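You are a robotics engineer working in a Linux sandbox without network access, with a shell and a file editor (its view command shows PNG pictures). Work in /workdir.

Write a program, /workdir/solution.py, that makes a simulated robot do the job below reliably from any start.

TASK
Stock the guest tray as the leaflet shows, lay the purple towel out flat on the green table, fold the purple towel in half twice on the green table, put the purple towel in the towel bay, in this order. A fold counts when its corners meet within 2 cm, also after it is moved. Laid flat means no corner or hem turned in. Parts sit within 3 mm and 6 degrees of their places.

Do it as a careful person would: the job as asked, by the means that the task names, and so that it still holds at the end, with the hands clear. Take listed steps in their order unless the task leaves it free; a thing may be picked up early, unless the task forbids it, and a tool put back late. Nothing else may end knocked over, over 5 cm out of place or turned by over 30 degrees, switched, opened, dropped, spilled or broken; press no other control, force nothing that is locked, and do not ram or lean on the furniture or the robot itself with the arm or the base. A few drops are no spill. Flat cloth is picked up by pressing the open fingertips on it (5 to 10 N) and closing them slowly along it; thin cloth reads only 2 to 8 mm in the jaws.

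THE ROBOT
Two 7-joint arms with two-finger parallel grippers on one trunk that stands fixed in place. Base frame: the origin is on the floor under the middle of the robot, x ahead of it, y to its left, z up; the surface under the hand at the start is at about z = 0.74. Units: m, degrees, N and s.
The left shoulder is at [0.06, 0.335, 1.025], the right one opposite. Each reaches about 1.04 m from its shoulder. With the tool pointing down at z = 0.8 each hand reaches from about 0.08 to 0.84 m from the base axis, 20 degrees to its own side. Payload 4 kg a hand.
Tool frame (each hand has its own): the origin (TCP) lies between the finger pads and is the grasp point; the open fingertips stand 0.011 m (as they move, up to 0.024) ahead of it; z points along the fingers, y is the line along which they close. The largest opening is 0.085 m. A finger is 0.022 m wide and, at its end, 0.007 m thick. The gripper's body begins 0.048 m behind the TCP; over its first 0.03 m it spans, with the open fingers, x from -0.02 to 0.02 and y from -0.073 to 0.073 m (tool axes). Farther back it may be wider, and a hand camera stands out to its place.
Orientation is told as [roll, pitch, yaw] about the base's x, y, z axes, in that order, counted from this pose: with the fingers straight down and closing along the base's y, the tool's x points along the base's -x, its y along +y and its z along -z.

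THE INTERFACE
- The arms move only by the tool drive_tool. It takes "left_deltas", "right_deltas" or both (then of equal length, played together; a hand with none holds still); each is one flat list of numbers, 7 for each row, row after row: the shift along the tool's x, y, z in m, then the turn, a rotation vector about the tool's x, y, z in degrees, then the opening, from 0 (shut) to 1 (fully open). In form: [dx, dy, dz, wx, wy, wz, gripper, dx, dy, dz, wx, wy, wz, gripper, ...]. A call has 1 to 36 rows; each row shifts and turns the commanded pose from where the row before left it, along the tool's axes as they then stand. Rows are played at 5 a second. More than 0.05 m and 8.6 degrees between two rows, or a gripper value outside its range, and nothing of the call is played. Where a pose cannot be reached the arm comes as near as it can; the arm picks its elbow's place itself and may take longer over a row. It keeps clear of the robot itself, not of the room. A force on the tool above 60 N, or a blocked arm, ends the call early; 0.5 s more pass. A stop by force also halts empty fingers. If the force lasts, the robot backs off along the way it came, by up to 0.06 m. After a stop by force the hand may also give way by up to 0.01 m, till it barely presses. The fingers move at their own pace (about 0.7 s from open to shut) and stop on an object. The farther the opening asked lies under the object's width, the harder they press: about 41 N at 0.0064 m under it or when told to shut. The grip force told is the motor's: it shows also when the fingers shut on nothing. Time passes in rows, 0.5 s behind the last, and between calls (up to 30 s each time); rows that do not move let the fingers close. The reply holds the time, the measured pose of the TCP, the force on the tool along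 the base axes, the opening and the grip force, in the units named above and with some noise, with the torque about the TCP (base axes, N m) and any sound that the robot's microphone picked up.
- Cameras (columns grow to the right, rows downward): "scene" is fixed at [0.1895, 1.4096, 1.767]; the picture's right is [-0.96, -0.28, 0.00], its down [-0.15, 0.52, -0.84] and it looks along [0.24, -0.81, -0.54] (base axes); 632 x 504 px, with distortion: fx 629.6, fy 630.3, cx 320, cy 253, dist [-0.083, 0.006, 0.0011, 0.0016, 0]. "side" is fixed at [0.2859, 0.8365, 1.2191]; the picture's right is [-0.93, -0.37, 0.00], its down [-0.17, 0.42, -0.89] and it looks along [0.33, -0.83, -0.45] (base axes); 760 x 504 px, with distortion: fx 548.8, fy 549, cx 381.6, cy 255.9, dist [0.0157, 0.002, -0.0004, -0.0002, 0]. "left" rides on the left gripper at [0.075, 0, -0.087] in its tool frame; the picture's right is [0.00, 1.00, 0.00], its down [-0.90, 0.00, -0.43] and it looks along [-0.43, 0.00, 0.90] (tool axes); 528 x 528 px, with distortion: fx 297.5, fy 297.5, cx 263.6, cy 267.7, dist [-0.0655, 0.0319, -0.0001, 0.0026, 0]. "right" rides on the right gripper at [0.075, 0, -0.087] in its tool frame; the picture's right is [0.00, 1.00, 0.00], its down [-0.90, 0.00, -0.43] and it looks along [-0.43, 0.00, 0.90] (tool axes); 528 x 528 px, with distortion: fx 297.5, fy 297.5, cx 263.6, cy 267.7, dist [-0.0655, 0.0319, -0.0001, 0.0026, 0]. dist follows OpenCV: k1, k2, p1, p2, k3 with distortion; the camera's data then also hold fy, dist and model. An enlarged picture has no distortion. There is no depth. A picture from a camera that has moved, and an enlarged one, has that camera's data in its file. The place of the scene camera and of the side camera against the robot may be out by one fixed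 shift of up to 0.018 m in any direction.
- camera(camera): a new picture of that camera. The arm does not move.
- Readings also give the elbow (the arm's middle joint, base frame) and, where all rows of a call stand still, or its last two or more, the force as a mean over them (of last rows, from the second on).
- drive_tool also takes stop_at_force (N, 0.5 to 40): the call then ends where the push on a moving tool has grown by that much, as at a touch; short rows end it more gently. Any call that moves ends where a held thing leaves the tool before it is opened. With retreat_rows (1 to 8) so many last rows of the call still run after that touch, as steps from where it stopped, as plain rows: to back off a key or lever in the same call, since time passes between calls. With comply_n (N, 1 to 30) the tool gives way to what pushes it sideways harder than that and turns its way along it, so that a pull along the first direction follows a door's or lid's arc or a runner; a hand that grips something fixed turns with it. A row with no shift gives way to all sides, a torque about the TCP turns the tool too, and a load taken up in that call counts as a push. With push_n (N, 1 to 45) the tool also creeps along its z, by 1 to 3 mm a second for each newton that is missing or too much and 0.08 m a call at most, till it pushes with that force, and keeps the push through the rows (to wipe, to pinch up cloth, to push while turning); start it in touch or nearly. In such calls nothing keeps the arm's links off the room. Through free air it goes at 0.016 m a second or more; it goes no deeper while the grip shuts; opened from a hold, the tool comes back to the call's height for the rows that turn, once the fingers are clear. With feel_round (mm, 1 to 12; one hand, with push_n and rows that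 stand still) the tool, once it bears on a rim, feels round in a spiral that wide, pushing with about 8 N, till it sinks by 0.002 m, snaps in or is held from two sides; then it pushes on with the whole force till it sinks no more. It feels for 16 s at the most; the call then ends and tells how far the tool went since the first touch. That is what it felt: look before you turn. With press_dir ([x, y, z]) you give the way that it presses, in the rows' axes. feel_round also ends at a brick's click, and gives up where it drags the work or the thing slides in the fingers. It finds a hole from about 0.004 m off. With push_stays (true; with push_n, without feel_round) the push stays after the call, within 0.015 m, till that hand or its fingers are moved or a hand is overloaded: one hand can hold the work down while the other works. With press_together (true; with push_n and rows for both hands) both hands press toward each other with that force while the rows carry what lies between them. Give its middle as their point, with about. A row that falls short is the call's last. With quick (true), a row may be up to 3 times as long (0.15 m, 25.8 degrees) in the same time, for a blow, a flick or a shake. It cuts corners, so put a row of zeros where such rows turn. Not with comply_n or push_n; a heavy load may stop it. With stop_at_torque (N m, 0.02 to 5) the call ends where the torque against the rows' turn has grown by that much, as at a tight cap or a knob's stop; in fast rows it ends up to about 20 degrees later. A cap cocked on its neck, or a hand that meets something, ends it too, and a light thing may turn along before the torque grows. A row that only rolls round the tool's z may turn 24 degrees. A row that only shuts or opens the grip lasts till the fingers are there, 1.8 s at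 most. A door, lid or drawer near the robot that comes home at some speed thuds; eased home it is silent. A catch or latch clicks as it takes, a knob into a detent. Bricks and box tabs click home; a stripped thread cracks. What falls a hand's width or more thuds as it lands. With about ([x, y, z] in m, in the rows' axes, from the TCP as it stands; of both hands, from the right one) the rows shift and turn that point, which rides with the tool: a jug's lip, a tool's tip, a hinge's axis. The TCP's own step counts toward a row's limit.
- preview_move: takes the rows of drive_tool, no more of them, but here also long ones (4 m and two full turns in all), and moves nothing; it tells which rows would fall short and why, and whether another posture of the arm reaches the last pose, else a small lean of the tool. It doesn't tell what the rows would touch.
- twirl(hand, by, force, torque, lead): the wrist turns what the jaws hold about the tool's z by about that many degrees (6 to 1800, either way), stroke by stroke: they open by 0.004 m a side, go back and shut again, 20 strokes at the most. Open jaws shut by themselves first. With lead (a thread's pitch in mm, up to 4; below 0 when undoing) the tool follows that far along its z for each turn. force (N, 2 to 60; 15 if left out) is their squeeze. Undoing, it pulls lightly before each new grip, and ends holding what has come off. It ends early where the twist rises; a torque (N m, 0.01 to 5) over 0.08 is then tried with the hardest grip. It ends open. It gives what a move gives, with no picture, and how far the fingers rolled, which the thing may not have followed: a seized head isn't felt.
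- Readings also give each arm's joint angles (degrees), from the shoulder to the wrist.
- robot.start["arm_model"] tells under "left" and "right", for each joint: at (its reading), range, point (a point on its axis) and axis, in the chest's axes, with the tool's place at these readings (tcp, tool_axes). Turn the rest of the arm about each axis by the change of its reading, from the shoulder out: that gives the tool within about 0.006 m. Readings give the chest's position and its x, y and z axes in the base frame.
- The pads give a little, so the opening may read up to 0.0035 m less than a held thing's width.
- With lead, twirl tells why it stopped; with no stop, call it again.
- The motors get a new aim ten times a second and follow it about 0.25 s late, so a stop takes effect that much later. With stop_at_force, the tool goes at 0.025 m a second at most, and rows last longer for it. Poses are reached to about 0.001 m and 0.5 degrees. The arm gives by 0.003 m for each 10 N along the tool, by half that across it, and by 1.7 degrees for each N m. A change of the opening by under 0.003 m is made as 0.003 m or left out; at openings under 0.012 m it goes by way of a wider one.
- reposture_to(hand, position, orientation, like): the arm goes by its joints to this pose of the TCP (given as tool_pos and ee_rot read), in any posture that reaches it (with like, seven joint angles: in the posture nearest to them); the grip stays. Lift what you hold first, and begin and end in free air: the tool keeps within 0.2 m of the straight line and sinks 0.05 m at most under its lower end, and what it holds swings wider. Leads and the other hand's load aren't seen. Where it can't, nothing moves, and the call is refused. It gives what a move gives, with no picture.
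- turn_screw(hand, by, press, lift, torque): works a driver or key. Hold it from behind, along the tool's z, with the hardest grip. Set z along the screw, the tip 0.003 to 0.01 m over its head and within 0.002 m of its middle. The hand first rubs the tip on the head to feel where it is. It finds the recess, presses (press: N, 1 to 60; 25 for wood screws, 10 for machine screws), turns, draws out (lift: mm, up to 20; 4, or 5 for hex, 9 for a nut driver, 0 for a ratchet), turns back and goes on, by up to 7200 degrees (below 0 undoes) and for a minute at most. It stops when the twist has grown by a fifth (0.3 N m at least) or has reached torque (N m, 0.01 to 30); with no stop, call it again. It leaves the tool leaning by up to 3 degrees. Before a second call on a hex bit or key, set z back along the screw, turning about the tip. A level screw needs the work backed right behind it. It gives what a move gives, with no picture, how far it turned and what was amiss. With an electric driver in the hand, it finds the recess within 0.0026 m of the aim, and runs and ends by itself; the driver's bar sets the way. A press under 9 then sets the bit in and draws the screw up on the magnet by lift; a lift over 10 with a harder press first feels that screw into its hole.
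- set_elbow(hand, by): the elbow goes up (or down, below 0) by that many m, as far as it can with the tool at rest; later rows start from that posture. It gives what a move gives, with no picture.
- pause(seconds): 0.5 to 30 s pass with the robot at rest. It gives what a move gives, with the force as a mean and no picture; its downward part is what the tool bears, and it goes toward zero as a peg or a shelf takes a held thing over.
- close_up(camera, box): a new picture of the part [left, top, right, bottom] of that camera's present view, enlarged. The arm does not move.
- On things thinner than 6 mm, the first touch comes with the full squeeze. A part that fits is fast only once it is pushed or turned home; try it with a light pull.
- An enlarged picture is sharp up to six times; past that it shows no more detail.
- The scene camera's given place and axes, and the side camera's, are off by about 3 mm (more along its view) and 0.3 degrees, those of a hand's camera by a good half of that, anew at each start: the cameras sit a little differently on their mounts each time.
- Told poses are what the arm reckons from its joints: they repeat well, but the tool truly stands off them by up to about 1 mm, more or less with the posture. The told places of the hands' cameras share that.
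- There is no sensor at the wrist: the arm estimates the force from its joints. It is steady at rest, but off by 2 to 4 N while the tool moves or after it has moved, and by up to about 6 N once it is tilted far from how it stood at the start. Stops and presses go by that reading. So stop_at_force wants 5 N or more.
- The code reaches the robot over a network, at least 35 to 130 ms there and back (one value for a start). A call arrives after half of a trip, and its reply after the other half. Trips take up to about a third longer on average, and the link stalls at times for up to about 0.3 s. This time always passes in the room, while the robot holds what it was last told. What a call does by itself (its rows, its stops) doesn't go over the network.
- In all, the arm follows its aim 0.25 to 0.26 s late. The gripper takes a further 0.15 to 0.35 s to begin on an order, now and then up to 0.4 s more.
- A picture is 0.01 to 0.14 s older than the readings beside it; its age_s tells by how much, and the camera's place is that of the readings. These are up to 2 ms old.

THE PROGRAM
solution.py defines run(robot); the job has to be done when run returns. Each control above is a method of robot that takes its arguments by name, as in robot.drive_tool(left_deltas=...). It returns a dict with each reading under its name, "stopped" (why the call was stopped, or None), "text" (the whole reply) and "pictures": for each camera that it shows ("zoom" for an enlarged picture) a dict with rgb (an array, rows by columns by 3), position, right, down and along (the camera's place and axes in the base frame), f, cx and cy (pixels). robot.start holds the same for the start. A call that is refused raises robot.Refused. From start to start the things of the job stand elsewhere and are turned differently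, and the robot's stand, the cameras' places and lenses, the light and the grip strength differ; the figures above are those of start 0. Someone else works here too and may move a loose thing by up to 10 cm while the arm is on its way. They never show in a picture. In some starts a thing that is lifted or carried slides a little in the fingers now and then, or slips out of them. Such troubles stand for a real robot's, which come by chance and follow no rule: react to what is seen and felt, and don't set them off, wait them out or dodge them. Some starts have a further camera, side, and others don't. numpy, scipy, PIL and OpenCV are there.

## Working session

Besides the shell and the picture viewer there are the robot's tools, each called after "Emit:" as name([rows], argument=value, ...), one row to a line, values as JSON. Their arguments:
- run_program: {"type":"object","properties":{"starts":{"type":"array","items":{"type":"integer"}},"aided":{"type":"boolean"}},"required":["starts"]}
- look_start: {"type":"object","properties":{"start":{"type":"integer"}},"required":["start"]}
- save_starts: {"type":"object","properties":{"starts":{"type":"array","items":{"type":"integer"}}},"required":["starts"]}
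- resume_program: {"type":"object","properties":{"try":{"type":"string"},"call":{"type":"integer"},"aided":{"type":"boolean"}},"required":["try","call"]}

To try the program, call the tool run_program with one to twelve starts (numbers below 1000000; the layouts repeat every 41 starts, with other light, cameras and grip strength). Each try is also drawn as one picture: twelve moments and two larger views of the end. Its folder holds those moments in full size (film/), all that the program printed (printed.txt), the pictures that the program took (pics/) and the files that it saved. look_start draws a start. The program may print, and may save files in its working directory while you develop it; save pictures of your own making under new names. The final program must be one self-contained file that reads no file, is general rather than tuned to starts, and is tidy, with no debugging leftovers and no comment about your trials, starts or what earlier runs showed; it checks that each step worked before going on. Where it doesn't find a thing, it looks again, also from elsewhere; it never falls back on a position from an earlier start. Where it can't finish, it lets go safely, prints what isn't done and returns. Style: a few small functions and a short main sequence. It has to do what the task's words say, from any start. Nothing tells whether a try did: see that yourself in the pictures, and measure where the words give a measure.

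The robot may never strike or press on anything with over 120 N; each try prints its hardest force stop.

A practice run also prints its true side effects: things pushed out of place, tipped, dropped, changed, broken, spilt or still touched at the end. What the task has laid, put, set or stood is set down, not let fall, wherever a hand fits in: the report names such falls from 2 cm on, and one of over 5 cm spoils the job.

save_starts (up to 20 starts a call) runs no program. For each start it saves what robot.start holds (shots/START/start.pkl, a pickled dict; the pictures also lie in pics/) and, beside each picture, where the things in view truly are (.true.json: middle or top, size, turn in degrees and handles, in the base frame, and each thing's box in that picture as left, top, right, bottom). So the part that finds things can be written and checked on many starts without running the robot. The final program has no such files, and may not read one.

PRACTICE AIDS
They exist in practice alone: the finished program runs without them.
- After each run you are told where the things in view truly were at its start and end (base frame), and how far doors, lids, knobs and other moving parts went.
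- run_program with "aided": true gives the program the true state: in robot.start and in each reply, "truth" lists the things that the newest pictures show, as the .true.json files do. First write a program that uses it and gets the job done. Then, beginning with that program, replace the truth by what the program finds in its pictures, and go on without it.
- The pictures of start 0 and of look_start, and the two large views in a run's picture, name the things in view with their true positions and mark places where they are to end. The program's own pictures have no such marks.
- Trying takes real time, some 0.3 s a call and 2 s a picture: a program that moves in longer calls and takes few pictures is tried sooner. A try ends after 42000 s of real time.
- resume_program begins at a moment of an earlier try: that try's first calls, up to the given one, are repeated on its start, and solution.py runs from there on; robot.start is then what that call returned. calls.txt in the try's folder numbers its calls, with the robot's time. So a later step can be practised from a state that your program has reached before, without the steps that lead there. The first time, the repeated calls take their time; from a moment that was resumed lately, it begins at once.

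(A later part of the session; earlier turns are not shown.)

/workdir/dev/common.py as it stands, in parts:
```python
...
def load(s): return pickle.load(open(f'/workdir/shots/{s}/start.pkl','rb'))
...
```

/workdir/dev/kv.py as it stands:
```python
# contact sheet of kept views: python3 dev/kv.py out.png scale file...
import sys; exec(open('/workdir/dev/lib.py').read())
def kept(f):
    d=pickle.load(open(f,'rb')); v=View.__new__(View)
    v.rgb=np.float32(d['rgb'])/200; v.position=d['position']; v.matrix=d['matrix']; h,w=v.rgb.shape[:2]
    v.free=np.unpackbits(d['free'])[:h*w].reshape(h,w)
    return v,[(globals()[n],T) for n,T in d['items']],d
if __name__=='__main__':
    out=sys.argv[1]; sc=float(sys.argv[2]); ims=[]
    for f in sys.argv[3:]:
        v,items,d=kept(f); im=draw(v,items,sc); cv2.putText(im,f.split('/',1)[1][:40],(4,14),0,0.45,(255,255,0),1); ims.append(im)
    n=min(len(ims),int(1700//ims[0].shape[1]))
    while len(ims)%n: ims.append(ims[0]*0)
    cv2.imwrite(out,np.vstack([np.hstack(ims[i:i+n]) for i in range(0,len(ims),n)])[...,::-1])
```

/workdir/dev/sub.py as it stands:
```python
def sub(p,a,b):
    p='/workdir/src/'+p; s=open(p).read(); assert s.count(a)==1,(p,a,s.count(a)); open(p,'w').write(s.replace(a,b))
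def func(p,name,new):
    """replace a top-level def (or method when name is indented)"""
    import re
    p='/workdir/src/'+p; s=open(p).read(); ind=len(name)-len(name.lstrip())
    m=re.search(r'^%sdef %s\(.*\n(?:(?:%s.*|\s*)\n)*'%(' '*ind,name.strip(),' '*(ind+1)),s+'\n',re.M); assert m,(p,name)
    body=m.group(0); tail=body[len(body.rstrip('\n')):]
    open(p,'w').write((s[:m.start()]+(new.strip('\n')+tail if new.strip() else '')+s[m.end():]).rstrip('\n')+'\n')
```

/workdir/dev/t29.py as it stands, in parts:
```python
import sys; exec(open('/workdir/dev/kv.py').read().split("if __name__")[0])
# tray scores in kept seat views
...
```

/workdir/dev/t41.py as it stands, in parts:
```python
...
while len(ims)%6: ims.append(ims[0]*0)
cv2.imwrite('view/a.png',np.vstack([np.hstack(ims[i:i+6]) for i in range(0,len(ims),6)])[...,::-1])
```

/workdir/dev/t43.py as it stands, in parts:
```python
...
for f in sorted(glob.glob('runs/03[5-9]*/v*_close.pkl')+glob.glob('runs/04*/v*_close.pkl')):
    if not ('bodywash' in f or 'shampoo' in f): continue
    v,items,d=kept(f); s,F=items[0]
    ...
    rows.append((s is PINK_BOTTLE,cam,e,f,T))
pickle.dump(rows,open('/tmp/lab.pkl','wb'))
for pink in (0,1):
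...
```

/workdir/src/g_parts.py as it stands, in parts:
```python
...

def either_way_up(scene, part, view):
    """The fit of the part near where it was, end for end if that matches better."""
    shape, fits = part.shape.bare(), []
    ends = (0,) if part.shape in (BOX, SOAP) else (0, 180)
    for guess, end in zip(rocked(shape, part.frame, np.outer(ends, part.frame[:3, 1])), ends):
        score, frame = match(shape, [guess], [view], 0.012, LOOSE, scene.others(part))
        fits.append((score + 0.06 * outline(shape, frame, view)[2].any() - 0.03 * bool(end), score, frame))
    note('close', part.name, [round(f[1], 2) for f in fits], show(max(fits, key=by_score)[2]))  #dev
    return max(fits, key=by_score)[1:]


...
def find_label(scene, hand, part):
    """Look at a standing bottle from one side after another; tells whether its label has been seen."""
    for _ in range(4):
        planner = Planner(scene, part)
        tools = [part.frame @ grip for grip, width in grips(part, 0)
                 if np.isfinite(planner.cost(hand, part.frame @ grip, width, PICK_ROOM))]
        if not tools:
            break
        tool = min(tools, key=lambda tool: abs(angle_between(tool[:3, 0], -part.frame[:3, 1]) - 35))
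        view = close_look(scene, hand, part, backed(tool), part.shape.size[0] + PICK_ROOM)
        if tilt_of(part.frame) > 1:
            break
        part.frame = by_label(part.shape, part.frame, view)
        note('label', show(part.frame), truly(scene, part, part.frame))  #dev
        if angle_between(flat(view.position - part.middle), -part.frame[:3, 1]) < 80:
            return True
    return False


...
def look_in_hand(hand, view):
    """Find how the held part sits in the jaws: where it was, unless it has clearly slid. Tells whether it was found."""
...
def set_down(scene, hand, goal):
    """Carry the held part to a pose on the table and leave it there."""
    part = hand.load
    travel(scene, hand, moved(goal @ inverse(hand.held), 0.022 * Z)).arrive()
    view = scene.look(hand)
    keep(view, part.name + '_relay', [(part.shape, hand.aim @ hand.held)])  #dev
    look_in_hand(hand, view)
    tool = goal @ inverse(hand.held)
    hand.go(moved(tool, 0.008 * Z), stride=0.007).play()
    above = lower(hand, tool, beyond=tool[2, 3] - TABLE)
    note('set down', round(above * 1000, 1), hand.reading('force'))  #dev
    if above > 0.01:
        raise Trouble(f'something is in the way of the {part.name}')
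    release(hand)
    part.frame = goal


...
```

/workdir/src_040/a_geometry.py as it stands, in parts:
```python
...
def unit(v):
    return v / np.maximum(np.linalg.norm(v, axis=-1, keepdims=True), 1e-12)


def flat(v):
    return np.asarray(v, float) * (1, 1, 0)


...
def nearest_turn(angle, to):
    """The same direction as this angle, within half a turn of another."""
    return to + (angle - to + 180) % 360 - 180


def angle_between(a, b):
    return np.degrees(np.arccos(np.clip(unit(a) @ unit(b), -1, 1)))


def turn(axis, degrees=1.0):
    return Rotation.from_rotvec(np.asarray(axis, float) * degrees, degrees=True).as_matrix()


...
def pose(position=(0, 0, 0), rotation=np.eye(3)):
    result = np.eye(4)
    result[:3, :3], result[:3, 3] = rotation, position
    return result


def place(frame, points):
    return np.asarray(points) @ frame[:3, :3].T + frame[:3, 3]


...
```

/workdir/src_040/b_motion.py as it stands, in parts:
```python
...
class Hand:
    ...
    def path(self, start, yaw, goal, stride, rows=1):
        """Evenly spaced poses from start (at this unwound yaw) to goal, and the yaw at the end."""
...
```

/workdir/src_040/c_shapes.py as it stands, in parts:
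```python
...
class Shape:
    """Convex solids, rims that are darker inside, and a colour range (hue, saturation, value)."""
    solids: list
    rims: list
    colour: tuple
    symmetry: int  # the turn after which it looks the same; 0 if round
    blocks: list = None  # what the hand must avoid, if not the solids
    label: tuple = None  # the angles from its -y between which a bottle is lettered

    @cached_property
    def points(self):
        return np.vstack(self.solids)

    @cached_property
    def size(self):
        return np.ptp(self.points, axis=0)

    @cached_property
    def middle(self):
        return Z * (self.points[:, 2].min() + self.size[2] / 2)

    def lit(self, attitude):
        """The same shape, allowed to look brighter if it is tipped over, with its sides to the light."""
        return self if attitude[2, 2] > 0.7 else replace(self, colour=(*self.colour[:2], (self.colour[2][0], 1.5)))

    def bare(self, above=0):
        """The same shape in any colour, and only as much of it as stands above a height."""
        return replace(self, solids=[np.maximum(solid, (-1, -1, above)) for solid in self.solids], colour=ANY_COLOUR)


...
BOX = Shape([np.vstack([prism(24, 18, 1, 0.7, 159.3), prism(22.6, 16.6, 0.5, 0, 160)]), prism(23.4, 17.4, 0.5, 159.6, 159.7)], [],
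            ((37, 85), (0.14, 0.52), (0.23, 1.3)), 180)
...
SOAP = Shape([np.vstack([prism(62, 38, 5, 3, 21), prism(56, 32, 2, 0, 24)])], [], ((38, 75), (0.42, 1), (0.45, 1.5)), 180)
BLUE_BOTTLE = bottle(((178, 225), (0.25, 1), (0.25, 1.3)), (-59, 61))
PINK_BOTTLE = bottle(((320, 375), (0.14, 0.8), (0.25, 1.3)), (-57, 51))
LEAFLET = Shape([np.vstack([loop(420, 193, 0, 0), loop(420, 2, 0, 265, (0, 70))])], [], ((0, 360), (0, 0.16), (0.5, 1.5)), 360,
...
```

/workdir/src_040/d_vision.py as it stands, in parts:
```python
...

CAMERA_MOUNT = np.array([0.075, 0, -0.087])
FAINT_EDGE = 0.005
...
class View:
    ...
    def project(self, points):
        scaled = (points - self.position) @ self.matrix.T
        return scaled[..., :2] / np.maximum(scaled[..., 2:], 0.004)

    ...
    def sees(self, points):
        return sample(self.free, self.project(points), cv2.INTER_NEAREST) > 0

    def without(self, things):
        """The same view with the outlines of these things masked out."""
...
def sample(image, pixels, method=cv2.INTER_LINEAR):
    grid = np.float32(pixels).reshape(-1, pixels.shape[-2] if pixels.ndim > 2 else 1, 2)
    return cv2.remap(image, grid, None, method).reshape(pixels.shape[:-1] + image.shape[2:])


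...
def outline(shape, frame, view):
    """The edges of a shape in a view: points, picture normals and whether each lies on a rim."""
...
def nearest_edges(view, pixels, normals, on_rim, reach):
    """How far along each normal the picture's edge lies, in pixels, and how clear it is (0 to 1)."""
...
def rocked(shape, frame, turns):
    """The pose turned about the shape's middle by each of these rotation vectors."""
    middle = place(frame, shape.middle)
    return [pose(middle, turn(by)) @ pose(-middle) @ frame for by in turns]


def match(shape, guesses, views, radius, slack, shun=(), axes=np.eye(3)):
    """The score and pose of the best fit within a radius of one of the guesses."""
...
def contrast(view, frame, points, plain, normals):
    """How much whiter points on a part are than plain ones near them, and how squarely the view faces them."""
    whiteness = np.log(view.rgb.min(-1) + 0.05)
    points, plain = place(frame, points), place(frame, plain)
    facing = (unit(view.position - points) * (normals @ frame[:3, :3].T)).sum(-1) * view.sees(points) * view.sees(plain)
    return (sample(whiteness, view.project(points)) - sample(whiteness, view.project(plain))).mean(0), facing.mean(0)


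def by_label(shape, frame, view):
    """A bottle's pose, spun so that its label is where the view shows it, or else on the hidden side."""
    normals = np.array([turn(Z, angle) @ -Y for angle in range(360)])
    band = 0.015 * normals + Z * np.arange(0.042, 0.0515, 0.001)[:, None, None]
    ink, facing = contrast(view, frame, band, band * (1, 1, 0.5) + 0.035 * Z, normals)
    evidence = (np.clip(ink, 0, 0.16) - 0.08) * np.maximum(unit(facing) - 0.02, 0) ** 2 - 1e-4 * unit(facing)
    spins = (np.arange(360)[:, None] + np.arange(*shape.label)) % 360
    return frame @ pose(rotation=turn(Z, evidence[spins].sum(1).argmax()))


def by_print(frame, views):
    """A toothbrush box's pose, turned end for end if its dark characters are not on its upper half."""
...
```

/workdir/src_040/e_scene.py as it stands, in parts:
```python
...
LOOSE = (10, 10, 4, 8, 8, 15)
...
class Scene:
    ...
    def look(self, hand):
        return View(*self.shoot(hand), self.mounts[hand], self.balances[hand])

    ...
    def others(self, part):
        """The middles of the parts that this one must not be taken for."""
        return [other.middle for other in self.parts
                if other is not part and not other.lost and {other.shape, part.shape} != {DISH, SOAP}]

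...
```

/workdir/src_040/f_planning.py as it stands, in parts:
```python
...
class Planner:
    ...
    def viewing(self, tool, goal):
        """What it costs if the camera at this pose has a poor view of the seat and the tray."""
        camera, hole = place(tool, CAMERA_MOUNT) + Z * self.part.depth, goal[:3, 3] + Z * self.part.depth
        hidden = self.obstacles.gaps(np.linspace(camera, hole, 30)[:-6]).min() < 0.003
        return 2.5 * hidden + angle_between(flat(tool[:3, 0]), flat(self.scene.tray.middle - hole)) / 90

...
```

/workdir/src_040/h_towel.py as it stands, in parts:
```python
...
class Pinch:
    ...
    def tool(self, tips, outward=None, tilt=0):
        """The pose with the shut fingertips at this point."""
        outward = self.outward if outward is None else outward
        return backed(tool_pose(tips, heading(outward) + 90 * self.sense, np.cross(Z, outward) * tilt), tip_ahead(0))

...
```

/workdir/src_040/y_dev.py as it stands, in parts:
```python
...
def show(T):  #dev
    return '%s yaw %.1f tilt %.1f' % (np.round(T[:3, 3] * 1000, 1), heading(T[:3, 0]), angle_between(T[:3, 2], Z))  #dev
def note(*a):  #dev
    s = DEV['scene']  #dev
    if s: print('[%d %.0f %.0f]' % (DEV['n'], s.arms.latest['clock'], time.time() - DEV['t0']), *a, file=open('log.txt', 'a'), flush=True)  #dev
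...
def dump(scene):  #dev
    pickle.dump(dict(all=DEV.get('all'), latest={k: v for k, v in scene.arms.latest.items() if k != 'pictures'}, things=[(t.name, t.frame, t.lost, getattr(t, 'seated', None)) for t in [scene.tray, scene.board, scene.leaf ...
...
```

```bash
cd /workdir && cat > dev/t44.py <<'E'
import sys,glob,re; sys.path.insert(0,'dev')
from lib import *
from kv import kept
rows=pickle.load(open('/tmp/lab.pkl','rb'))
for key in ('shampoo','bodywash'):
    print(key,[(int(r[1]),int(round(r[2]))) for r in sorted(rows,key=lambda r:r[1]) if key in r[3] and abs(r[1])<100])
sel=[r for r in sorted(rows,key=lambda r:r[1]) if 'bodywash' in r[3] and abs(r[1])<80]
sel=sel[::5]+[r for r in sel if r[1]>48]
ims=[]
for _,cam,e,f,T in sel:
    v,items,d=kept(f)
    n=np.array([turn(Z,a)@-Y for a in np.arange(-120,120,0.5)])
    P=place(T,0.015*n+Z*np.arange(0.066,0.010,-0.0005)[:,None,None])
    im=np.uint8(np.clip(sample(v.rgb,v.project(P)),0,1)*255).copy()
    for a in(-57,51): cv2.line(im,(2*(a+120),0),(2*(a+120),15),(0,255,0))
    cv2.putText(im,'%d e%d'%(cam,e),(2,14),0,0.5,(255,255,0),1); ims.append(im)
while len(ims)%3: ims.append(ims[0]*0)
cv2.imwrite('view/a.png',np.vstack([np.hstack(ims[i:i+3]) for i in range(0,len(ims),3)])[...,::-1])
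E
python3 dev/t44.py
```

```text
shampoo [(-99, 81), (-96, 84), (-95, 84), (-93, 86), (-91, 88), (-88, 1), (-88, 0), (-86, 2), (-84, 1), (-83, 1), (-75, 2), (-57, 2), (-30, -1), (-29, 0), (-29, 0), (-28, -1), (-28, 1), (-28, 0), (-22, -2), (-16, -1), (-14, -1), (-5, -2), (-2, -2), (-1, -1), (-1, 0), (-1, 0), (0, -1), (0, -1), (0, 0), (0, 0), (0, 0), (0, 0), (0, 0), (0, 0), (0, 0), (1, 1), (1, 0), (1, 2), (1, 0), (1, 1), (2, 2), (9, 1), (14, 3), (20, 0), (24, 1), (26, 2), (28, 1), (30, 2), (31, 0), (31, 1), (31, -1), (32, 1), (32, 1), (32, 0), (33, -1), (33, -1), (34, 1), (34, 1), (38, 2), (39, 1), (40, 1), (41, -1), (41, 1), (42, 0), (45, 0), (52, 0), (52, 2), (54, 0), (55, 1), (56, 2), (57, -1), (57, 0), (58, 1), (59, 0), (60, 0), (63, -1), (68, -1), (91, 0), (94, -86), (98, -81)]
bodywash [(-94, -3), (-93, 91), (-87, 0), (-87, 96), (-87, 0), (-86, 97), (-85, 0), (-80, 103), (-79, 1), (-77, -2), (-77, -2), (-76, -1), (-71, 112), (-61, -3), (-61, -1), (-60, 123), (-59, -2), (-58, -1), (-55, -1), (-51, -1), (-49, -1), (-48, -2), (-47, 0), (-46, 0), (-46, -1), (-45, 0), (-45, -1), (-45, -2), (-45, -1), (-44, 1), (-44, 0), (-44, 2), (-43, 3), (-37, -1), (-34, 0), (-34, -1), (-33, -1), (-32, -1), (-31, -1), (-31, -1), (-31, -1), (-30, 0), (-30, -2), (-30, 0), (-30, -2), (-29, -2), (-29, 0), (-22, 1), (-9, -2), (-1, 2), (0, 4), (8, 2), (10, 5), (14, 5), (26, 0), (26, 3), (30, 1), (30, 0), (30, 0), (31, 0), (33, 0), (33, -1), (34, 0), (34, 0), (35, 0), (35, 1), (38, 0), (41, 0), (41, 0), (43, 0), (46, 0), (47, 0), (48, 1), (51, 10), (55, 0), (55, -1), (57, 0), (58, 9), (58, 1), (59, 1), (59, 2), (60, 8), (62, 9), (62, 0), (63, 1), (63, 0), (63, 1), (63, 0), (64, 8), (65, 1), (73, -1), (73, -1), (84, -91)]
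```

View /workdir/view/a.png

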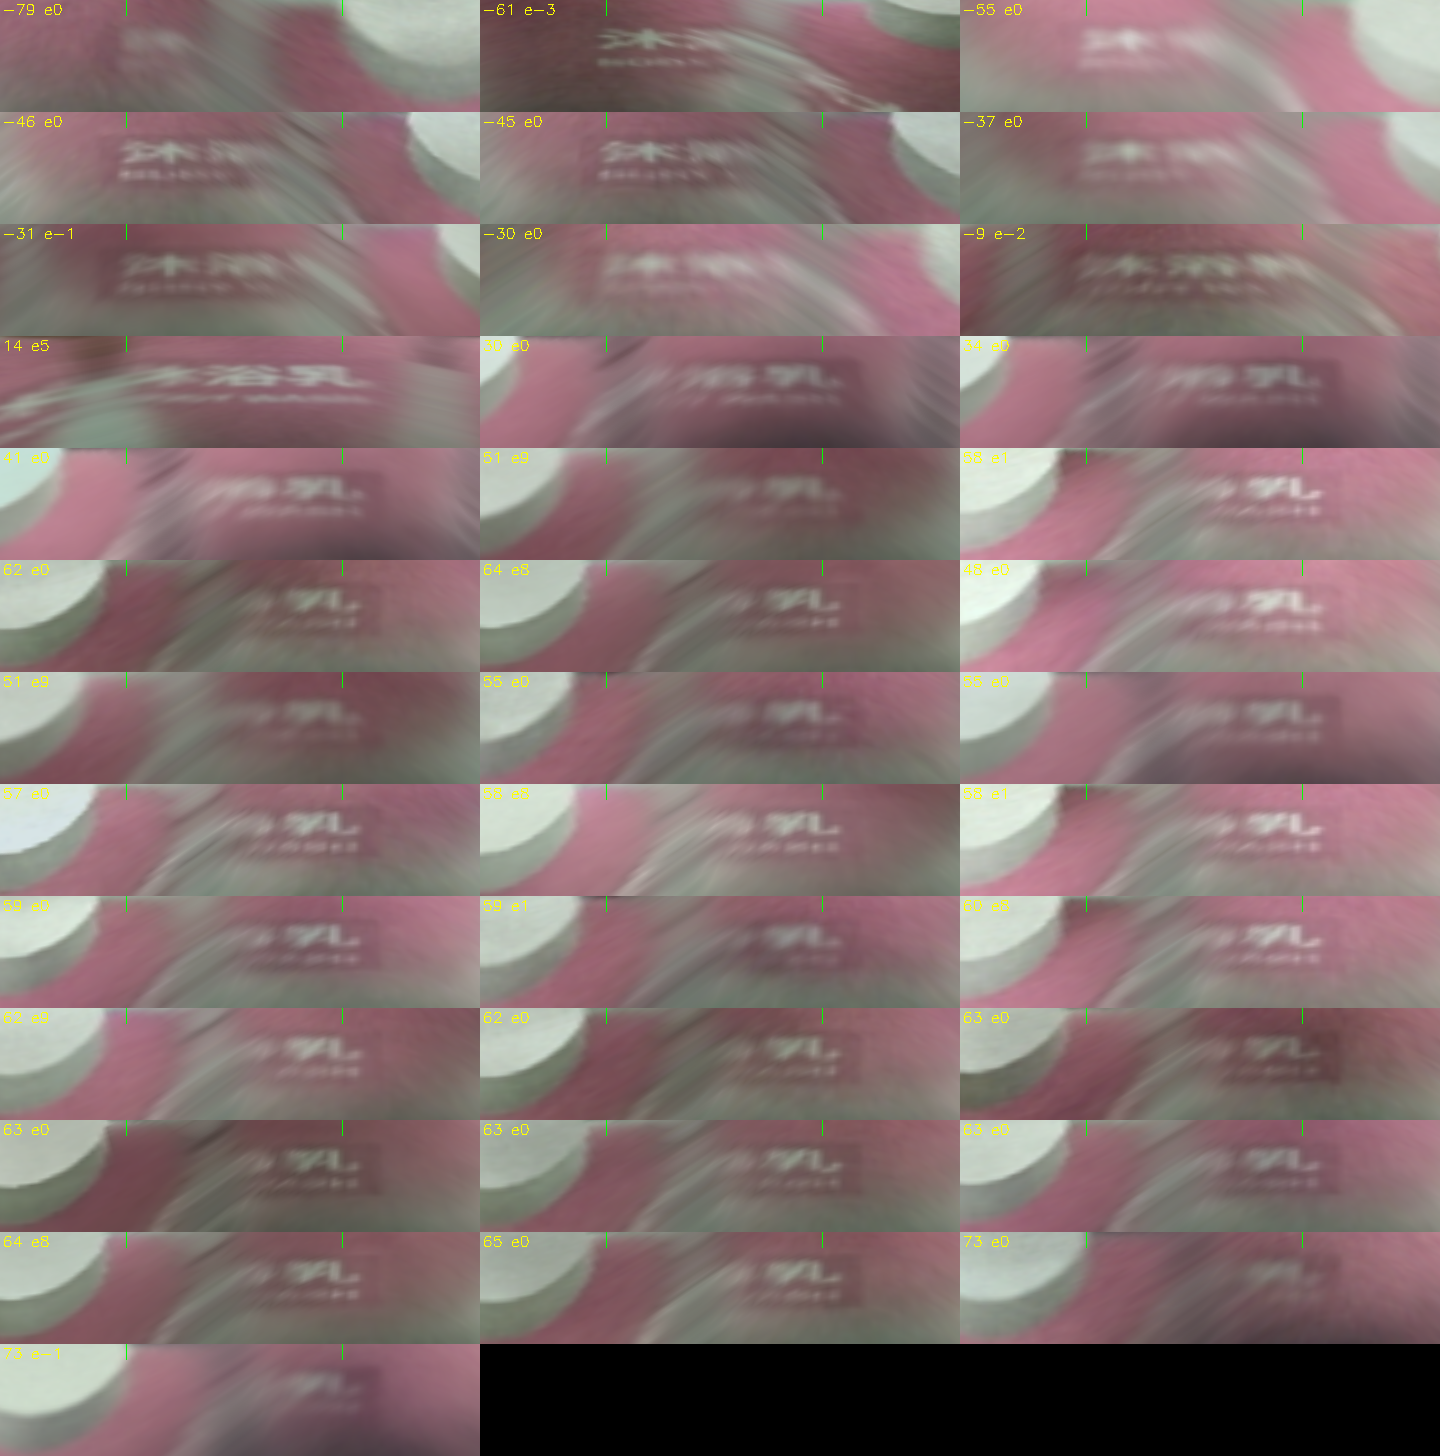

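```bash
cd /workdir && cat > dev/t45.py <<'E'
import sys,glob,re; sys.path.insert(0,'dev')
from lib import *
from kv import kept
import os
if not os.path.exists('/tmp/lab2.pkl'):
    rows=pickle.load(open('/tmp/lab.pkl','rb')); out=[]
    for _,cam,e,f,T in rows:
        v,items,d=kept(f)
        n=np.array([turn(Z,a)@-Y for a in range(360)])
        P=place(T,0.015*n+Z*np.arange(0.020,0.0645,0.001)[:,None,None])
        out.append(('bodywash' in f,cam,sample(np.log(v.rgb.min(-1)+0.05),v.project(P)),(unit(v.position-P)*(n@T[:3,:3].T)).sum(-1)*v.sees(P),f))
    pickle.dump(out,open('/tmp/lab2.pkl','wb'))
D=pickle.load(open('/tmp/lab2.pkl','rb'))
def est(W,Fc,label,ink,thr=0.08,cap=0.16):
    i=ink(W); facing=Fc[22:32].mean(0)
    ev=(np.clip(i,0,cap)-thr)*np.maximum(unit(facing)-0.02,0)**2-1e-4*unit(facing)
    spins=(np.arange(360)[:,None]+np.arange(*label))%360
    return nearest_turn(ev[spins].sum(1).argmax(),0)
z=lambda a,b:slice(a-20,b-20+1)
V={'now':lambda W:W[z(42,51)].mean(0)-W[z(56,61)].mean(0),
 'max':lambda W:W[z(40,51)].max(0)-W[z(56,61)].mean(0),
 'max2':lambda W:W[z(33,51)].max(0)-W[z(56,61)].mean(0),
 'low':lambda W:W[z(41,46)].mean(0)-W[z(56,61)].mean(0),
 'low2':lambda W:W[z(41,45)].mean(0)-W[z(53,56)].mean(0),
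 'low3':lambda W:W[z(42,45)].mean(0)-np.maximum(W[z(53,56)].mean(0),W[z(27,30)].mean(0)),
 'max3':lambda W:W[z(41,50)].max(0)-np.maximum(W[z(53,57)].mean(0),W[z(27,30)].mean(0)),
 'max4':lambda W:W[z(41,50)].max(0)-W[z(53,57)].mean(0),
 'max5':lambda W:W[z(41,50)].max(0)-np.maximum(W[z(53,57)].mean(0),W[z(36,39)].min(0)),
}
for name,ink in V.items():
  for thr in(0.08,0.12):
    s=''
    for pink in(0,1):
        d=[x for x in D if x[0]==pink]
        lab=(-59,61) if name!='now' or not pink else (-57,51)
        e=np.array([est(x[2],x[3],lab,ink,thr,2*thr) for x in d]); c=np.array([x[1] for x in d])
        ok=abs(nearest_turn(c-e,0))<80
        L,R=e[ok&(c<-15)&(abs(e)<20)],e[ok&(c>15)&(abs(e)<20)]; M=e[ok&(abs(c)<=15)]
        s+=' | n%d bad%d L %.1f[%d %d] M[%d %d] R %.1f[%d %d]'%(ok.sum(),(abs(e[ok])>=20).sum(),L.mean(),L.min(),L.max(),M.min(),M.max(),R.mean(),R.min(),R.max())
    print(name.ljust(5),thr,s)
E
python3 dev/t45.py
```

```text
now   0.08  | n67 bad0 L -0.4[-2 1] M[-2 3] R 0.3[-1 2] | n82 bad0 L -0.9[-3 3] M[-2 5] R 1.3[-1 10]
now   0.12  | n67 bad0 L 0.4[-1 2] M[-1 2] R -0.2[-2 1] | n80 bad0 L 0.6[-2 17] M[-2 13] R -0.3[-2 3]
max   0.08  | n69 bad4 L -1.8[-3 0] M[-4 6] R 1.2[-1 4] | n79 bad1 L -0.4[-4 3] M[-2 4] R -2.1[-10 2]
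max   0.12  | n67 bad0 L -1.0[-3 0] M[-3 5] R 0.8[-1 2] | n79 bad0 L 0.6[-2 4] M[-1 14] R -3.9[-10 1]
max2  0.08  | n83 bad25 L -1.9[-3 0] M[-4 6] R 1.4[0 3] | n79 bad5 L -0.8[-4 2] M[-2 4] R -2.1[-10 2]
max2  0.12  | n76 bad10 L -1.5[-5 0] M[-3 5] R 0.8[-1 2] | n79 bad0 L 0.0[-3 4] M[-1 14] R -3.9[-10 1]
low   0.08  | n67 bad0 L -0.4[-2 2] M[-3 5] R 0.1[-2 3] | n79 bad1 L 1.1[-1 3] M[-2 6] R -5.0[-10 1]
low   0.12  | n67 bad0 L 0.4[-1 2] M[-2 4] R -0.4[-2 2] | n76 bad14 L 2.1[1 5] M[-3 43] R -6.3[-11 0]
low2  0.08  | n67 bad0 L -1.0[-3 1] M[-3 7] R 0.8[-2 4] | n80 bad0 L 0.4[-1 3] M[-2 4] R -0.8[-7 2]
low2  0.12  | n67 bad0 L -0.4[-2 1] M[-3 6] R 0.1[-2 3] | n79 bad1 L 1.5[0 4] M[-5 13] R -2.5[-10 1]
low3  0.08  | n67 bad0 L 0.6[-2 3] M[-1 15] R 0.1[-3 4] | n79 bad0 L 1.1[-1 3] M[-7 13] R -0.7[-7 1]
low3  0.12  | n67 bad0 L 0.9[-2 3] M[-1 16] R -0.4[-3 3] | n78 bad1 L 2.1[0 5] M[-8 43] R -2.4[-9 0]
max3  0.08  | n67 bad0 L -1.0[-3 1] M[-3 9] R 1.1[-1 4] | n80 bad0 L -0.2[-2 2] M[-3 13] R -0.2[-4 2]
max3  0.12  | n67 bad0 L -0.5[-3 1] M[-3 12] R 0.6[-1 3] | n79 bad0 L 0.7[-2 3] M[-6 15] R -1.8[-11 1]
max4  0.08  | n67 bad0 L -2.4[-5 -1] M[-4 11] R 1.9[0 4] | n80 bad0 L -1.0[-3 2] M[-3 6] R 0.0[-4 2]
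max4  0.12  | n67 bad0 L -1.7[-3 -1] M[-4 6] R 1.4[0 3] | n79 bad0 L 0.2[-2 3] M[-2 13] R -1.4[-9 1]
max5  0.08  | n67 bad0 L -2.0[-4 0] M[-4 6] R 1.9[0 4] | n80 bad0 L 0.4[-3 5] M[-4 6] R -0.2[-7 2]
max5  0.12  | n67 bad0 L -1.2[-3 1] M[-4 7] R 1.2[0 3] | n79 bad0 L 1.6[-2 7] M[-6 14] R -1.7[-9 1]
```

```bash
cd /workdir && cat > dev/t46.py <<'E'
import sys,glob,re; sys.path.insert(0,'dev')
from lib import *
D=pickle.load(open('/tmp/lab2.pkl','rb'))
z=lambda a,b:slice(a-20,b-20+1)
V={'now':lambda W:W[z(42,51)].mean(0)-W[z(56,61)].mean(0),
 'mid':lambda W:W[z(42,50)].mean(0)-W[z(53,57)].mean(0),
 'mid3':lambda W:W[z(42,50)].mean(0)-np.maximum(W[z(53,57)].mean(0),W[z(27,30)].mean(0)),
 'max3':lambda W:W[z(41,50)].max(0)-np.maximum(W[z(53,57)].mean(0),W[z(27,30)].mean(0)),
}
A=np.arange(-65,66,5)
for name,ink in V.items():
  for cap in (0.16,0.25,0.4):
    s=''
    for pink in(0,1):
        d=[x for x in D if x[0]==pink]
        I=np.array([np.clip(ink(x[2]),0,cap)/cap for x in d]); w=np.array([np.maximum(unit(x[3][22:32].mean(0))-0.02,0)**2 for x in d])
        T=(I*w).sum(0)/w.sum(0); digits=np.round(9*ndimage.uniform_filter1d(T,3,mode='wrap')[A]).astype(int); digits[[0,-1]]=0
        T=np.interp(np.arange(360),A,digits/9,period=360)
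        e=[]
        for x,i,ww in zip(d,I,w):
            R=T[(np.arange(360)-np.arange(360)[:,None])%360]
            e.append(nearest_turn((((R-i)**2)@ww+1e-4*R@unit(x[3][22:32].mean(0))).argmin(),0))
        e=np.array(e); c=np.array([x[1] for x in d])
        ok=abs(nearest_turn(c-e,0))<80
        L,R=e[ok&(c<-15)&(abs(e)<20)],e[ok&(c>15)&(abs(e)<20)]; M=e[ok&(abs(c)<=15)]
        s+=' | n%d bad%d L %.1f[%d %d] M[%d %d] R %.1f[%d %d] %s'%(ok.sum(),(abs(e[ok])>=20).sum(),L.mean(),L.min(),L.max(),M.min(),M.max(),R.mean(),R.min(),R.max(),''.join(map(str,digits)))
    print(name.ljust(5),cap,s)
E
python3 dev/t46.py
```

```text
now   0.16  | n67 bad0 L -1.4[-3 0] M[-3 2] R -0.8[-3 1] 039999999999999999999999970 | n82 bad0 L -0.2[-2 2] M[0 1] R -0.3[-4 8] 028989998389999982899997210
now   0.25  | n67 bad0 L -1.1[-2 0] M[-2 3] R -0.1[-2 2] 029999999899999998999999950 | n81 bad0 L 0.1[-2 2] M[0 2] R -0.1[-4 3] 017767975267887861699785110
now   0.4  | n67 bad0 L 0.2[-1 1] M[-1 1] R -0.4[-1 1] 018899998599999995999999940 | n81 bad0 L 0.2[-1 2] M[0 2] R 0.1[-5 2] 014445743144565541466553100
mid   0.16  | n67 bad0 L -1.4[-4 0] M[-4 3] R -0.3[-2 2] 049999999999999999999999980 | n81 bad0 L -0.0[-1 2] M[0 2] R -0.5[-3 5] 039999999489999994999998320
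mid   0.25  | n67 bad0 L -1.2[-3 0] M[-3 2] R -0.5[-2 1] 039999999999999998999999970 | n81 bad0 L 0.2[-1 2] M[0 1] R -0.9[-4 1] 027878986268998983799887210
mid   0.4  | n67 bad0 L -0.2[-1 0] M[-1 1] R -0.5[-2 1] 028999999699999996999999950 | n81 bad0 L 0.1[-1 2] M[0 2] R 0.1[-4 1] 015545854245665652577564110
mid3  0.16  | n67 bad0 L -1.0[-3 1] M[-3 13] R -0.2[-3 2] 029999999899999998999999960 | n81 bad0 L -0.2[-2 1] M[0 2] R -0.6[-3 1] 028999998389999993999998310
mid3  0.25  | n67 bad0 L -1.0[-3 1] M[-3 2] R 0.0[-2 3] 018999999799999997999999950 | n81 bad0 L 0.0[-1 2] M[0 2] R -0.5[-4 1] 017768986267898872799886210
mid3  0.4  | n67 bad0 L 0.4[0 2] M[0 1] R 0.2[-1 2] 017789997499999985998999930 | n81 bad0 L -0.0[-1 1] M[0 2] R -0.5[-4 1] 014545854145665651467564110
max3  0.16  | n67 bad0 L -0.4[-3 2] M[-3 10] R 0.1[-2 3] 059999999999999999999999970 | n82 bad0 L -0.2[-18 2] M[-1 5] R -0.6[-4 1] 059999999699999996999999860
max3  0.25  | n67 bad0 L -0.7[-3 1] M[-3 14] R 0.1[-2 2] 049999999999999998999999960 | n81 bad0 L -0.1[-3 2] M[0 2] R -0.3[-6 2] 038889998479999984899998740
max3  0.4  | n67 bad0 L -0.6[-3 1] M[-3 2] R -0.3[-2 2] 028899998799999996999999950 | n80 bad0 L 0.1[-2 2] M[0 2] R -0.1[-4 2] 026667876256776763688775530
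```

```bash
cd /workdir && cat > dev/t47.py <<'E'
import sys,glob,re; sys.path.insert(0,'dev')
from lib import *
D=pickle.load(open('/tmp/lab2.pkl','rb'))
z=lambda a,b:slice(a-20,b-20+1)
ink=lambda W:W[z(42,50)].mean(0)-W[z(53,57)].mean(0)
A=np.arange(-65,66,5)
for k,cap in ((0.4,0.4),(0.3,0.4),(0.3,0.3),(0.25,0.3),(0.25,0.25)):
  for gain in (1,0.6,1.3):
    s=''
    for pink,dg in enumerate(('028999999699999996999999950','015545854245665652577564110')):
        d=[x for x in D if x[0]==pink]
        R=np.interp(np.arange(360)-np.arange(360)[:,None],A,[int(c)/9*k for c in dg],period=360)
        e=[]
        for x in d:
            f=unit(x[3][22:31].mean(0))
            e.append(nearest_turn(((R-np.clip(gain*ink(x[2]),0,cap))**2@np.maximum(f-0.02,0)**2+2e-5*R@f).argmin(),0))
        e=np.array(e); c=np.array([x[1] for x in d])
        ok=abs(nearest_turn(c-e,0))<80
        L,R=e[ok&(c<-15)&(abs(e)<20)],e[ok&(c>15)&(abs(e)<20)]; M=e[ok&(abs(c)<=15)]
        s+=' | n%d bad%d L %.1f[%d %d] M[%d %d] R %.1f[%d %d] missed %s'%(ok.sum(),(abs(e[ok])>=20).sum(),L.mean(),L.min(),L.max(),M.min(),M.max(),R.mean(),R.min(),R.max(),np.int32(c[~ok&(abs(c)<75)]))
    print(k,cap,gain,s)
E
python3 dev/t47.py
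```

```text
0.4 0.4 1  | n67 bad0 L -0.2[-1 0] M[-1 1] R -0.5[-2 1] missed [] | n81 bad0 L 0.1[-1 2] M[0 2] R 0.1[-4 1] missed [-71 -60]
0.4 0.4 0.6  | n67 bad0 L 1.4[0 3] M[-1 1] R -1.5[-3 -1] missed [] | n76 bad4 L 1.1[-1 3] M[-84 43] R -1.3[-3 0] missed [-71 -33 -34 -60  73  33  73]
0.4 0.4 1.3  | n67 bad0 L -1.0[-3 0] M[-1 1] R 0.2[-1 2] missed [] | n81 bad0 L -0.4[-2 1] M[0 2] R 0.6[-2 2] missed [-71 -60]
0.3 0.4 1  | n67 bad0 L -0.9[-2 0] M[-1 1] R 0.4[-1 2] missed [] | n81 bad0 L -0.3[-1 1] M[0 2] R 0.7[-2 2] missed [-71 -60]
0.3 0.4 0.6  | n67 bad0 L 0.4[-1 1] M[-1 1] R -0.6[-1 0] missed [] | n80 bad0 L 0.3[-1 2] M[0 2] R -0.5[-4 1] missed [-71 -60  73]
0.3 0.4 1.3  | n67 bad0 L -1.9[-4 -1] M[-2 1] R 1.2[0 3] missed [] | n82 bad0 L -0.7[-2 1] M[0 2] R 1.1[0 3] missed [-71 -60]
0.3 0.3 1  | n67 bad0 L -1.1[-3 0] M[-1 1] R 0.3[-1 2] missed [] | n81 bad0 L -0.4[-2 1] M[0 2] R 0.6[-2 2] missed [-71 -60]
0.3 0.3 0.6  | n67 bad0 L 0.4[-1 1] M[-1 1] R -0.9[-2 0] missed [] | n80 bad0 L 0.3[-1 2] M[0 2] R -0.5[-4 1] missed [-71 -60  73]
0.3 0.3 1.3  | n67 bad0 L -2.2[-4 -1] M[-3 4] R 0.8[-1 3] missed [] | n82 bad1 L -0.7[-2 1] M[0 2] R 1.1[0 6] missed [-71 -60]
0.25 0.3 1  | n67 bad0 L -1.9[-4 -1] M[-2 1] R 0.8[-1 3] missed [] | n82 bad0 L -0.6[-2 1] M[0 2] R 1.0[-1 3] missed [-71 -60]
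0.25 0.3 0.6  | n67 bad0 L -0.1[-1 1] M[-1 1] R -0.4[-1 1] missed [] | n81 bad0 L 0.1[-1 2] M[0 2] R 0.0[-4 1] missed [-71 -60]
0.25 0.3 1.3  | n67 bad0 L -2.7[-5 -1] M[-4 5] R 1.6[0 4] missed [] | n83 bad1 L -1.4[-19 1] M[0 2] R 1.6[0 9] missed [-71 -60]
0.25 0.25 1  | n67 bad0 L -2.1[-4 -1] M[-3 4] R 0.6[-1 2] missed [] | n82 bad0 L -0.7[-2 1] M[0 2] R 0.8[-1 4] missed [-71 -60]
0.25 0.25 0.6  | n67 bad0 L -0.1[-1 1] M[-1 1] R -0.6[-2 1] missed [] | n81 bad0 L 0.1[-1 2] M[0 2] R 0.0[-4 1] missed [-71 -60]
0.25 0.25 1.3  | n67 bad0 L -2.5[-5 -1] M[-4 5] R 1.1[-1 3] missed [] | n83 bad6 L -1.0[-3 1] M[0 2] R 2.0[0 9] missed [-71 -60]
```

```bash
cd /workdir && cat > /tmp/e.py <<'E'
import sys; sys.path.insert(0,'/workdir/dev')
from sub import *
sub('c_shapes.py',"label: tuple = None  # the angles from its -y between which a bottle is lettered","label: str = None  # how white a bottle's lettering is (0 to 9), every 5 degrees across its -y side")
sub('c_shapes.py',"(-59, 61))","'028999999699999996999999950')")
sub('c_shapes.py',"(-57, 51))","'015545854245665652577564110')")
func('d_vision.py','by_label','''
def by_label(shape, frame, view):
    """A bottle's pose, spun so that its label is where the view shows it, or else on the hidden side."""
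    angles = np.arange(360)
    normals = np.array([turn(Z, angle) @ -Y for angle in angles])
    band = 0.015 * normals + Z * np.arange(0.042, 0.0505, 0.001)[:, None, None]
    ink, facing = contrast(view, frame, band, band * (1, 1, 0.5) + 0.032 * Z, normals)
    lettering = np.interp(angles - angles[:, None], range(-65, 66, 5), np.array(list(shape.label), int) / 30, period=360)
    misfit = (lettering - np.clip(ink, 0, 0.4)) ** 2 @ np.maximum(unit(facing) - 0.02, 0) ** 2
    return frame @ pose(rotation=turn(Z, np.argmin(misfit + 2e-5 * lettering @ unit(facing))))
''')
func('g_parts.py','either_way_up','''
def hollowness(shape, frame, view):
    """Above zero if the view shows a rim where the shape has one, below if it shows a closed face there."""
    points, normals, on_rim = outline(shape, frame, view)
    seen = on_rim & view.sees(points)
    return nearest_edges(view, view.project(points[seen]), normals[seen], seen[seen], 2)[1].mean() - 0.23 if seen.any() else 0


def either_way_up(scene, part, view):
    """The fit of the part near where it was, end for end if that matches better."""
    shape, fits = part.shape.bare(), []
    ends = (0,) if part.shape in (BOX, SOAP) else (0, 180)
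    for guess, end in zip(rocked(shape, part.frame, np.outer(ends, part.frame[:3, 1])), ends):
        score, frame = match(shape, [guess], [view], 0.012, LOOSE, scene.others(part))
        fits.append((score + hollowness(shape, frame, view) - 0.03 * bool(end), score, frame))
    note('close', part.name, [np.round(f[:2], 2).tolist() for f in fits], show(max(fits, key=by_score)[2]))  #dev
    return max(fits, key=by_score)[1:]
''')
sub('f_planning.py',"""[:-6]).min() < 0.003
        return 2.5 * hidden + angle_between(flat(tool[:3, 0]), flat(self.scene.tray.middle - hole)) / 90""","""[:-6]).min() < 0.009
        off_axis = angle_between(tool[:3, :3] @ CAMERA_AXIS, hole - camera)
        return (2.5 * hidden + max(off_axis - 20, 0) / 3
                + angle_between(flat(tool[:3, 0]), flat(self.scene.tray.middle - hole)) / 90)""")
sub('d_vision.py',"CAMERA_MOUNT = np.array([0.075, 0, -0.087])","CAMERA_MOUNT, CAMERA_AXIS = np.array([0.075, 0, -0.087]), np.array([-0.43, 0, 0.9])")
sub('g_parts.py',"""    view = scene.look(hand)
    found = look_in_hand(hand, view)
""","""    view = scene.look(hand)
    found = look_in_hand(hand, view.without(part for part in scene.parts if part.seated and part.shape is hand.load.shape))
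""")
E
python3 /tmp/e.py && cat /tmp/t40.txt | wc -l; cat dev/t27.py; grep -n "shampoo\|Trouble" runs/040_start33/log.txt | cut -c1-200 | tail -60
```

```text
94
import sys; sys.path.insert(0,'dev')
from lib import *
for s in (0,13,20,10):
    sc=loadscene(f'runs/034_start{s}/s011.pkl')
    for part in sc.parts:
        t=time.time()
        if part.frame is None: print(s,part.name,'none'); continue
        part.frame=tidied(part,part.frame)
        pl=Planner(sc,part)
        p=pl.to_relay()
        o=p and pl.to_seat(p.goal)
        print(s,part.name,show(part.frame),p and (p.hand.name,round(p.cost,2)),o and round(o.cost,2),round(time.time()-t,1))
        if o: part.frame=o.goal; part.seated=True
sc=loadscene('runs/034_start0/s011.pkl')
for part in sc.parts[:3]+sc.parts[4:7]:
  for tip in TIPPED:
    old=part.frame
    part.frame=resting(part.shape,turn(Z,40)@tip,np.array([0.55,0.2,0]),TABLE); t=time.time()
    part.frame=tidied(part,part.frame)
    pl=Planner(sc,part); p=pl.to_relay(); q=None if p else pl.to_turn_over()
    print(part.name,show(part.frame),'relay',p and (p.hand.name,round(p.cost,2)),'turn',q and (q.hand.name,round(q.cost,2)),round(time.time()-t,1))
    part.frame=old
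9:[14 16 76] update shampoo 0.8 [678.7 134.6 747.1] yaw 2.1 tilt 0.7
132:[184 353 1103] relay shampoo left 0.05 [ 436. -156.  740.] yaw -15.0 tilt 0.0 grip [ 0.   0.  72.4] yaw -150.0 tilt 180.0
133:[187 364 1124] close shampoo [np.float64(0.89), np.float64(0.7)] [680.2 134.1 746.8] yaw 1.7 tilt 0.1
135:[190 370 1135] grip shampoo 0.03 0.03 17.6 [ 0.1 -0.8 -0.5] r[-0.  0.  0.] [24.0, 58.8, 16.8, 53.6, -15.4, 69.4, 138.4]
136:[192 376 1153] in hand shampoo 0.85 [-0.7  0.3  0. ] r[-0.2  0.1 -0. ] | slid 0.85 [-0.8  0.3  0.4] r[-0.2  0.3  0. ]
139:[198 390 1189] close shampoo [np.float64(0.86), np.float64(0.63)] [ 437.3 -155.4  740.4] yaw -17.4 tilt 0.3
142:[200 396 1200] close shampoo [np.float64(0.84), np.float64(0.64)] [ 435.9 -155.2  740.4] yaw -166.4 tilt 0.3
145:[202 401 1213] close shampoo [np.float64(0.86), np.float64(0.65)] [ 437.3 -155.4  740.5] yaw -20.5 tilt 0.2
148:[204 406 1225] close shampoo [np.float64(0.85), np.float64(0.62)] [ 436.1 -155.   740.2] yaw -167.8 tilt 0.4
151:[204 406 1226] relay shampoo left 0.02 [ 436. -156.  740.] yaw -15.0 tilt 0.0 grip [ 0.   0.  72.4] yaw -120.0 tilt 180.0
154:[208 416 1247] close shampoo [np.float64(0.86), np.float64(0.68)] [ 435.8 -156.2  739.8] yaw -19.4 tilt 0.5
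156:[211 423 1261] grip shampoo 0.03 0.03 17.3 [-0.4  0.2 -0.1] r[-0.1 -0.4 -0. ] [59.5, 54.1, 15.5, 65.5, -13.7, 62.2, 97.3]
157:[213 426 1271] in hand shampoo 0.83 [-0.1  0.1  0. ] r[-0.   0.1  0. ] | slid 0.83 [-0.2  0.1  0.4] r[-0.   0.4  0. ]
160:[219 441 1304] close shampoo [np.float64(0.85), np.float64(0.67)] [ 436.8 -155.4  740.5] yaw -17.2 tilt 0.3
163:[221 446 1315] close shampoo [np.float64(0.85), np.float64(0.61)] [ 435.6 -155.1  740. ] yaw -163.2 tilt 0.3
166:[223 451 1326] close shampoo [np.float64(0.86), np.float64(0.64)] [ 436.8 -155.6  740.2] yaw -18.8 tilt 0.2
169:[225 456 1338] close shampoo [np.float64(0.85), np.float64(0.64)] [ 435.6 -155.1  740.1] yaw -170.8 tilt 0.3
172:[225 456 1339] relay shampoo left 0.02 [ 436. -156.  740.] yaw -15.0 tilt 0.0 grip [ 0.   0.  72.4] yaw -120.0 tilt 180.0
173:[228 464 1354] close shampoo [np.float64(0.87), np.float64(0.68)] [ 435.3 -156.   739.6] yaw -23.1 tilt 0.5
175:[231 469 1365] grip shampoo 0.03 0.0297 15.9 [ 0.3  0.1 -0.4] r[-0.  -0.4 -0.1] [59.8, 54.0, 15.9, 65.7, -14.1, 62.0, 98.3]
176:[233 472 1374] in hand shampoo 0.84 [0.3 0.1 0. ] r[-0.1  0.1  0. ] | slid 0.84 [0.2 0.2 0.6] r[-0.1  0.5  0. ]
179:[239 488 1408] close shampoo [np.float64(0.87), np.float64(0.66)] [ 437.4 -155.   740.6] yaw -16.7 tilt 0.3
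182:[241 493 1419] close shampoo [np.float64(0.86), np.float64(0.64)] [ 436.  -154.6  739.9] yaw -171.9 tilt 0.4
185:[243 498 1430] close shampoo [np.float64(0.84), np.float64(0.64)] [ 437.3 -155.1  740.4] yaw -19.1 tilt 0.2
188:[245 503 1441] close shampoo [np.float64(0.85), np.float64(0.66)] [ 436.  -154.5  740. ] yaw -166.2 tilt 0.3
191:[245 503 1441] relay shampoo left 0.02 [ 436. -156.  740.] yaw -15.0 tilt 0.0 grip [ 0.   0.  72.4] yaw -120.0 tilt 180.0
194:[249 513 1461] close shampoo [np.float64(0.87), np.float64(0.7)] [ 435.9 -155.8  739.3] yaw -22.3 tilt 0.6
196:[252 518 1471] grip shampoo 0.03 0.0297 16.8 [-0.4 -0.2 -0.8] r[-0.2 -0.1  0.1] [59.3, 54.2, 15.6, 65.2, -14.2, 62.6, 96.8]
197:[254 521 1480] in hand shampoo 0.84 [-0.5  0.   0. ] r[0. 0. 0.] | slid 0.84 [-0.7  0.   0.5] r[0.  0.3 0. ]
200:[257 526 1492] Trouble: Trouble('the shampoo could not be stood up')
203:[271 542 1537] update shampoo 0.95 [ 435.4 -156.8  739.4] yaw -13.6 tilt 0.4
205:[275 552 1560] close shampoo [np.float64(0.86), np.float64(0.67)] [ 437.1 -156.2  740.1] yaw -10.3 tilt 0.2
208:[277 557 1573] close shampoo [np.float64(0.86), np.float64(0.64)] [ 435.8 -155.4  739.7] yaw -166.1 tilt 0.3
211:[279 562 1586] close shampoo [np.float64(0.87), np.float64(0.64)] [ 436.8 -156.3  740.4] yaw -14.9 tilt 0.1
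214:[281 568 1598] close shampoo [np.float64(0.85), np.float64(0.63)] [ 434.2 -162.3  742.7] yaw -170.3 tilt 6.0
217:[281 568 1599] relay shampoo left 0.02 [ 436. -164.  740.] yaw -15.0 tilt 0.0 grip [ 0.   0.  72.4] yaw -120.0 tilt 180.0
218:[284 575 1615] close shampoo [np.float64(0.86), np.float64(0.7)] [ 435.7 -156.8  739.4] yaw -20.1 tilt 0.4
220:[287 580 1633] grip shampoo 0.03 0.03 17.0 [-0.7 -0.5 -0.6] r[ 0.3 -0.1 -0.1] [57.4, 53.7, 11.2, 65.6, -10.3, 61.3, 96.7]
221:[289 583 1647] in hand shampoo 0.82 [-0.6  0.5  0. ] r[-0.7  0.1  0. ] | slid 0.77 [-5.3 -0.1  0.4] r[-0.2 -3.1 -0. ]
224:[295 598 1696] close shampoo [np.float64(0.86), np.float64(0.67)] [ 437.7 -164.4  740.4] yaw -18.0 tilt 0.2
229:[298 608 1727] close shampoo [np.float64(0.83), np.float64(0.65)] [ 436.6 -164.6  740.2] yaw -77.8 tilt 0.2
232:[298 608 1727] seat shampoo 1.64 grip [ 0.   0.  72.4] yaw -90.0 tilt 180.0
233:[300 610 1733] close shampoo [np.float64(0.84), np.float64(0.65)] [ 436.6 -164.8  740.4] yaw -79.1 tilt 0.2
235:[303 616 1749] grip shampoo 0.03 0.0297 16.7 [-1.  -0.1 -0.6] r[-0.   0.1  0.1] [6.5, 35.9, -24.4, 110.5, 22.8, 38.5, 146.1]
236:[306 629 1802] in hand shampoo 0.82 [-0.1 -0.2 -0. ] r[ 0.1  0.2 -0. ] | slid 0.83 [-0.  -0.2  0.1] r[ 0.1  0.4 -0. ]
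239:[308 630 1810] in hand shampoo 0.83 [-0.  -0.2 -0. ] r[ 0.   0.1 -0. ] | slid 0.83 [ 0.  -0.2 -0.1] r[ 0.  0. -0.]
242:[311 636 1835] lowered shampoo 0.2 [-1.3 -0.2 -0.2] r[ 0.1 -0.3 -0.2] [1.1, -0.8, 1.3] [-1.7, 59.4, 39.0, 60.5, -35.5, 70.7, -73.8]
244:[316 640 1855] check shampoo 0.9 [6, 12, 6] 0.2 TRUE err [0.8 0.1 0.6] yaw -20.0 tilt 0 z 0.788
```

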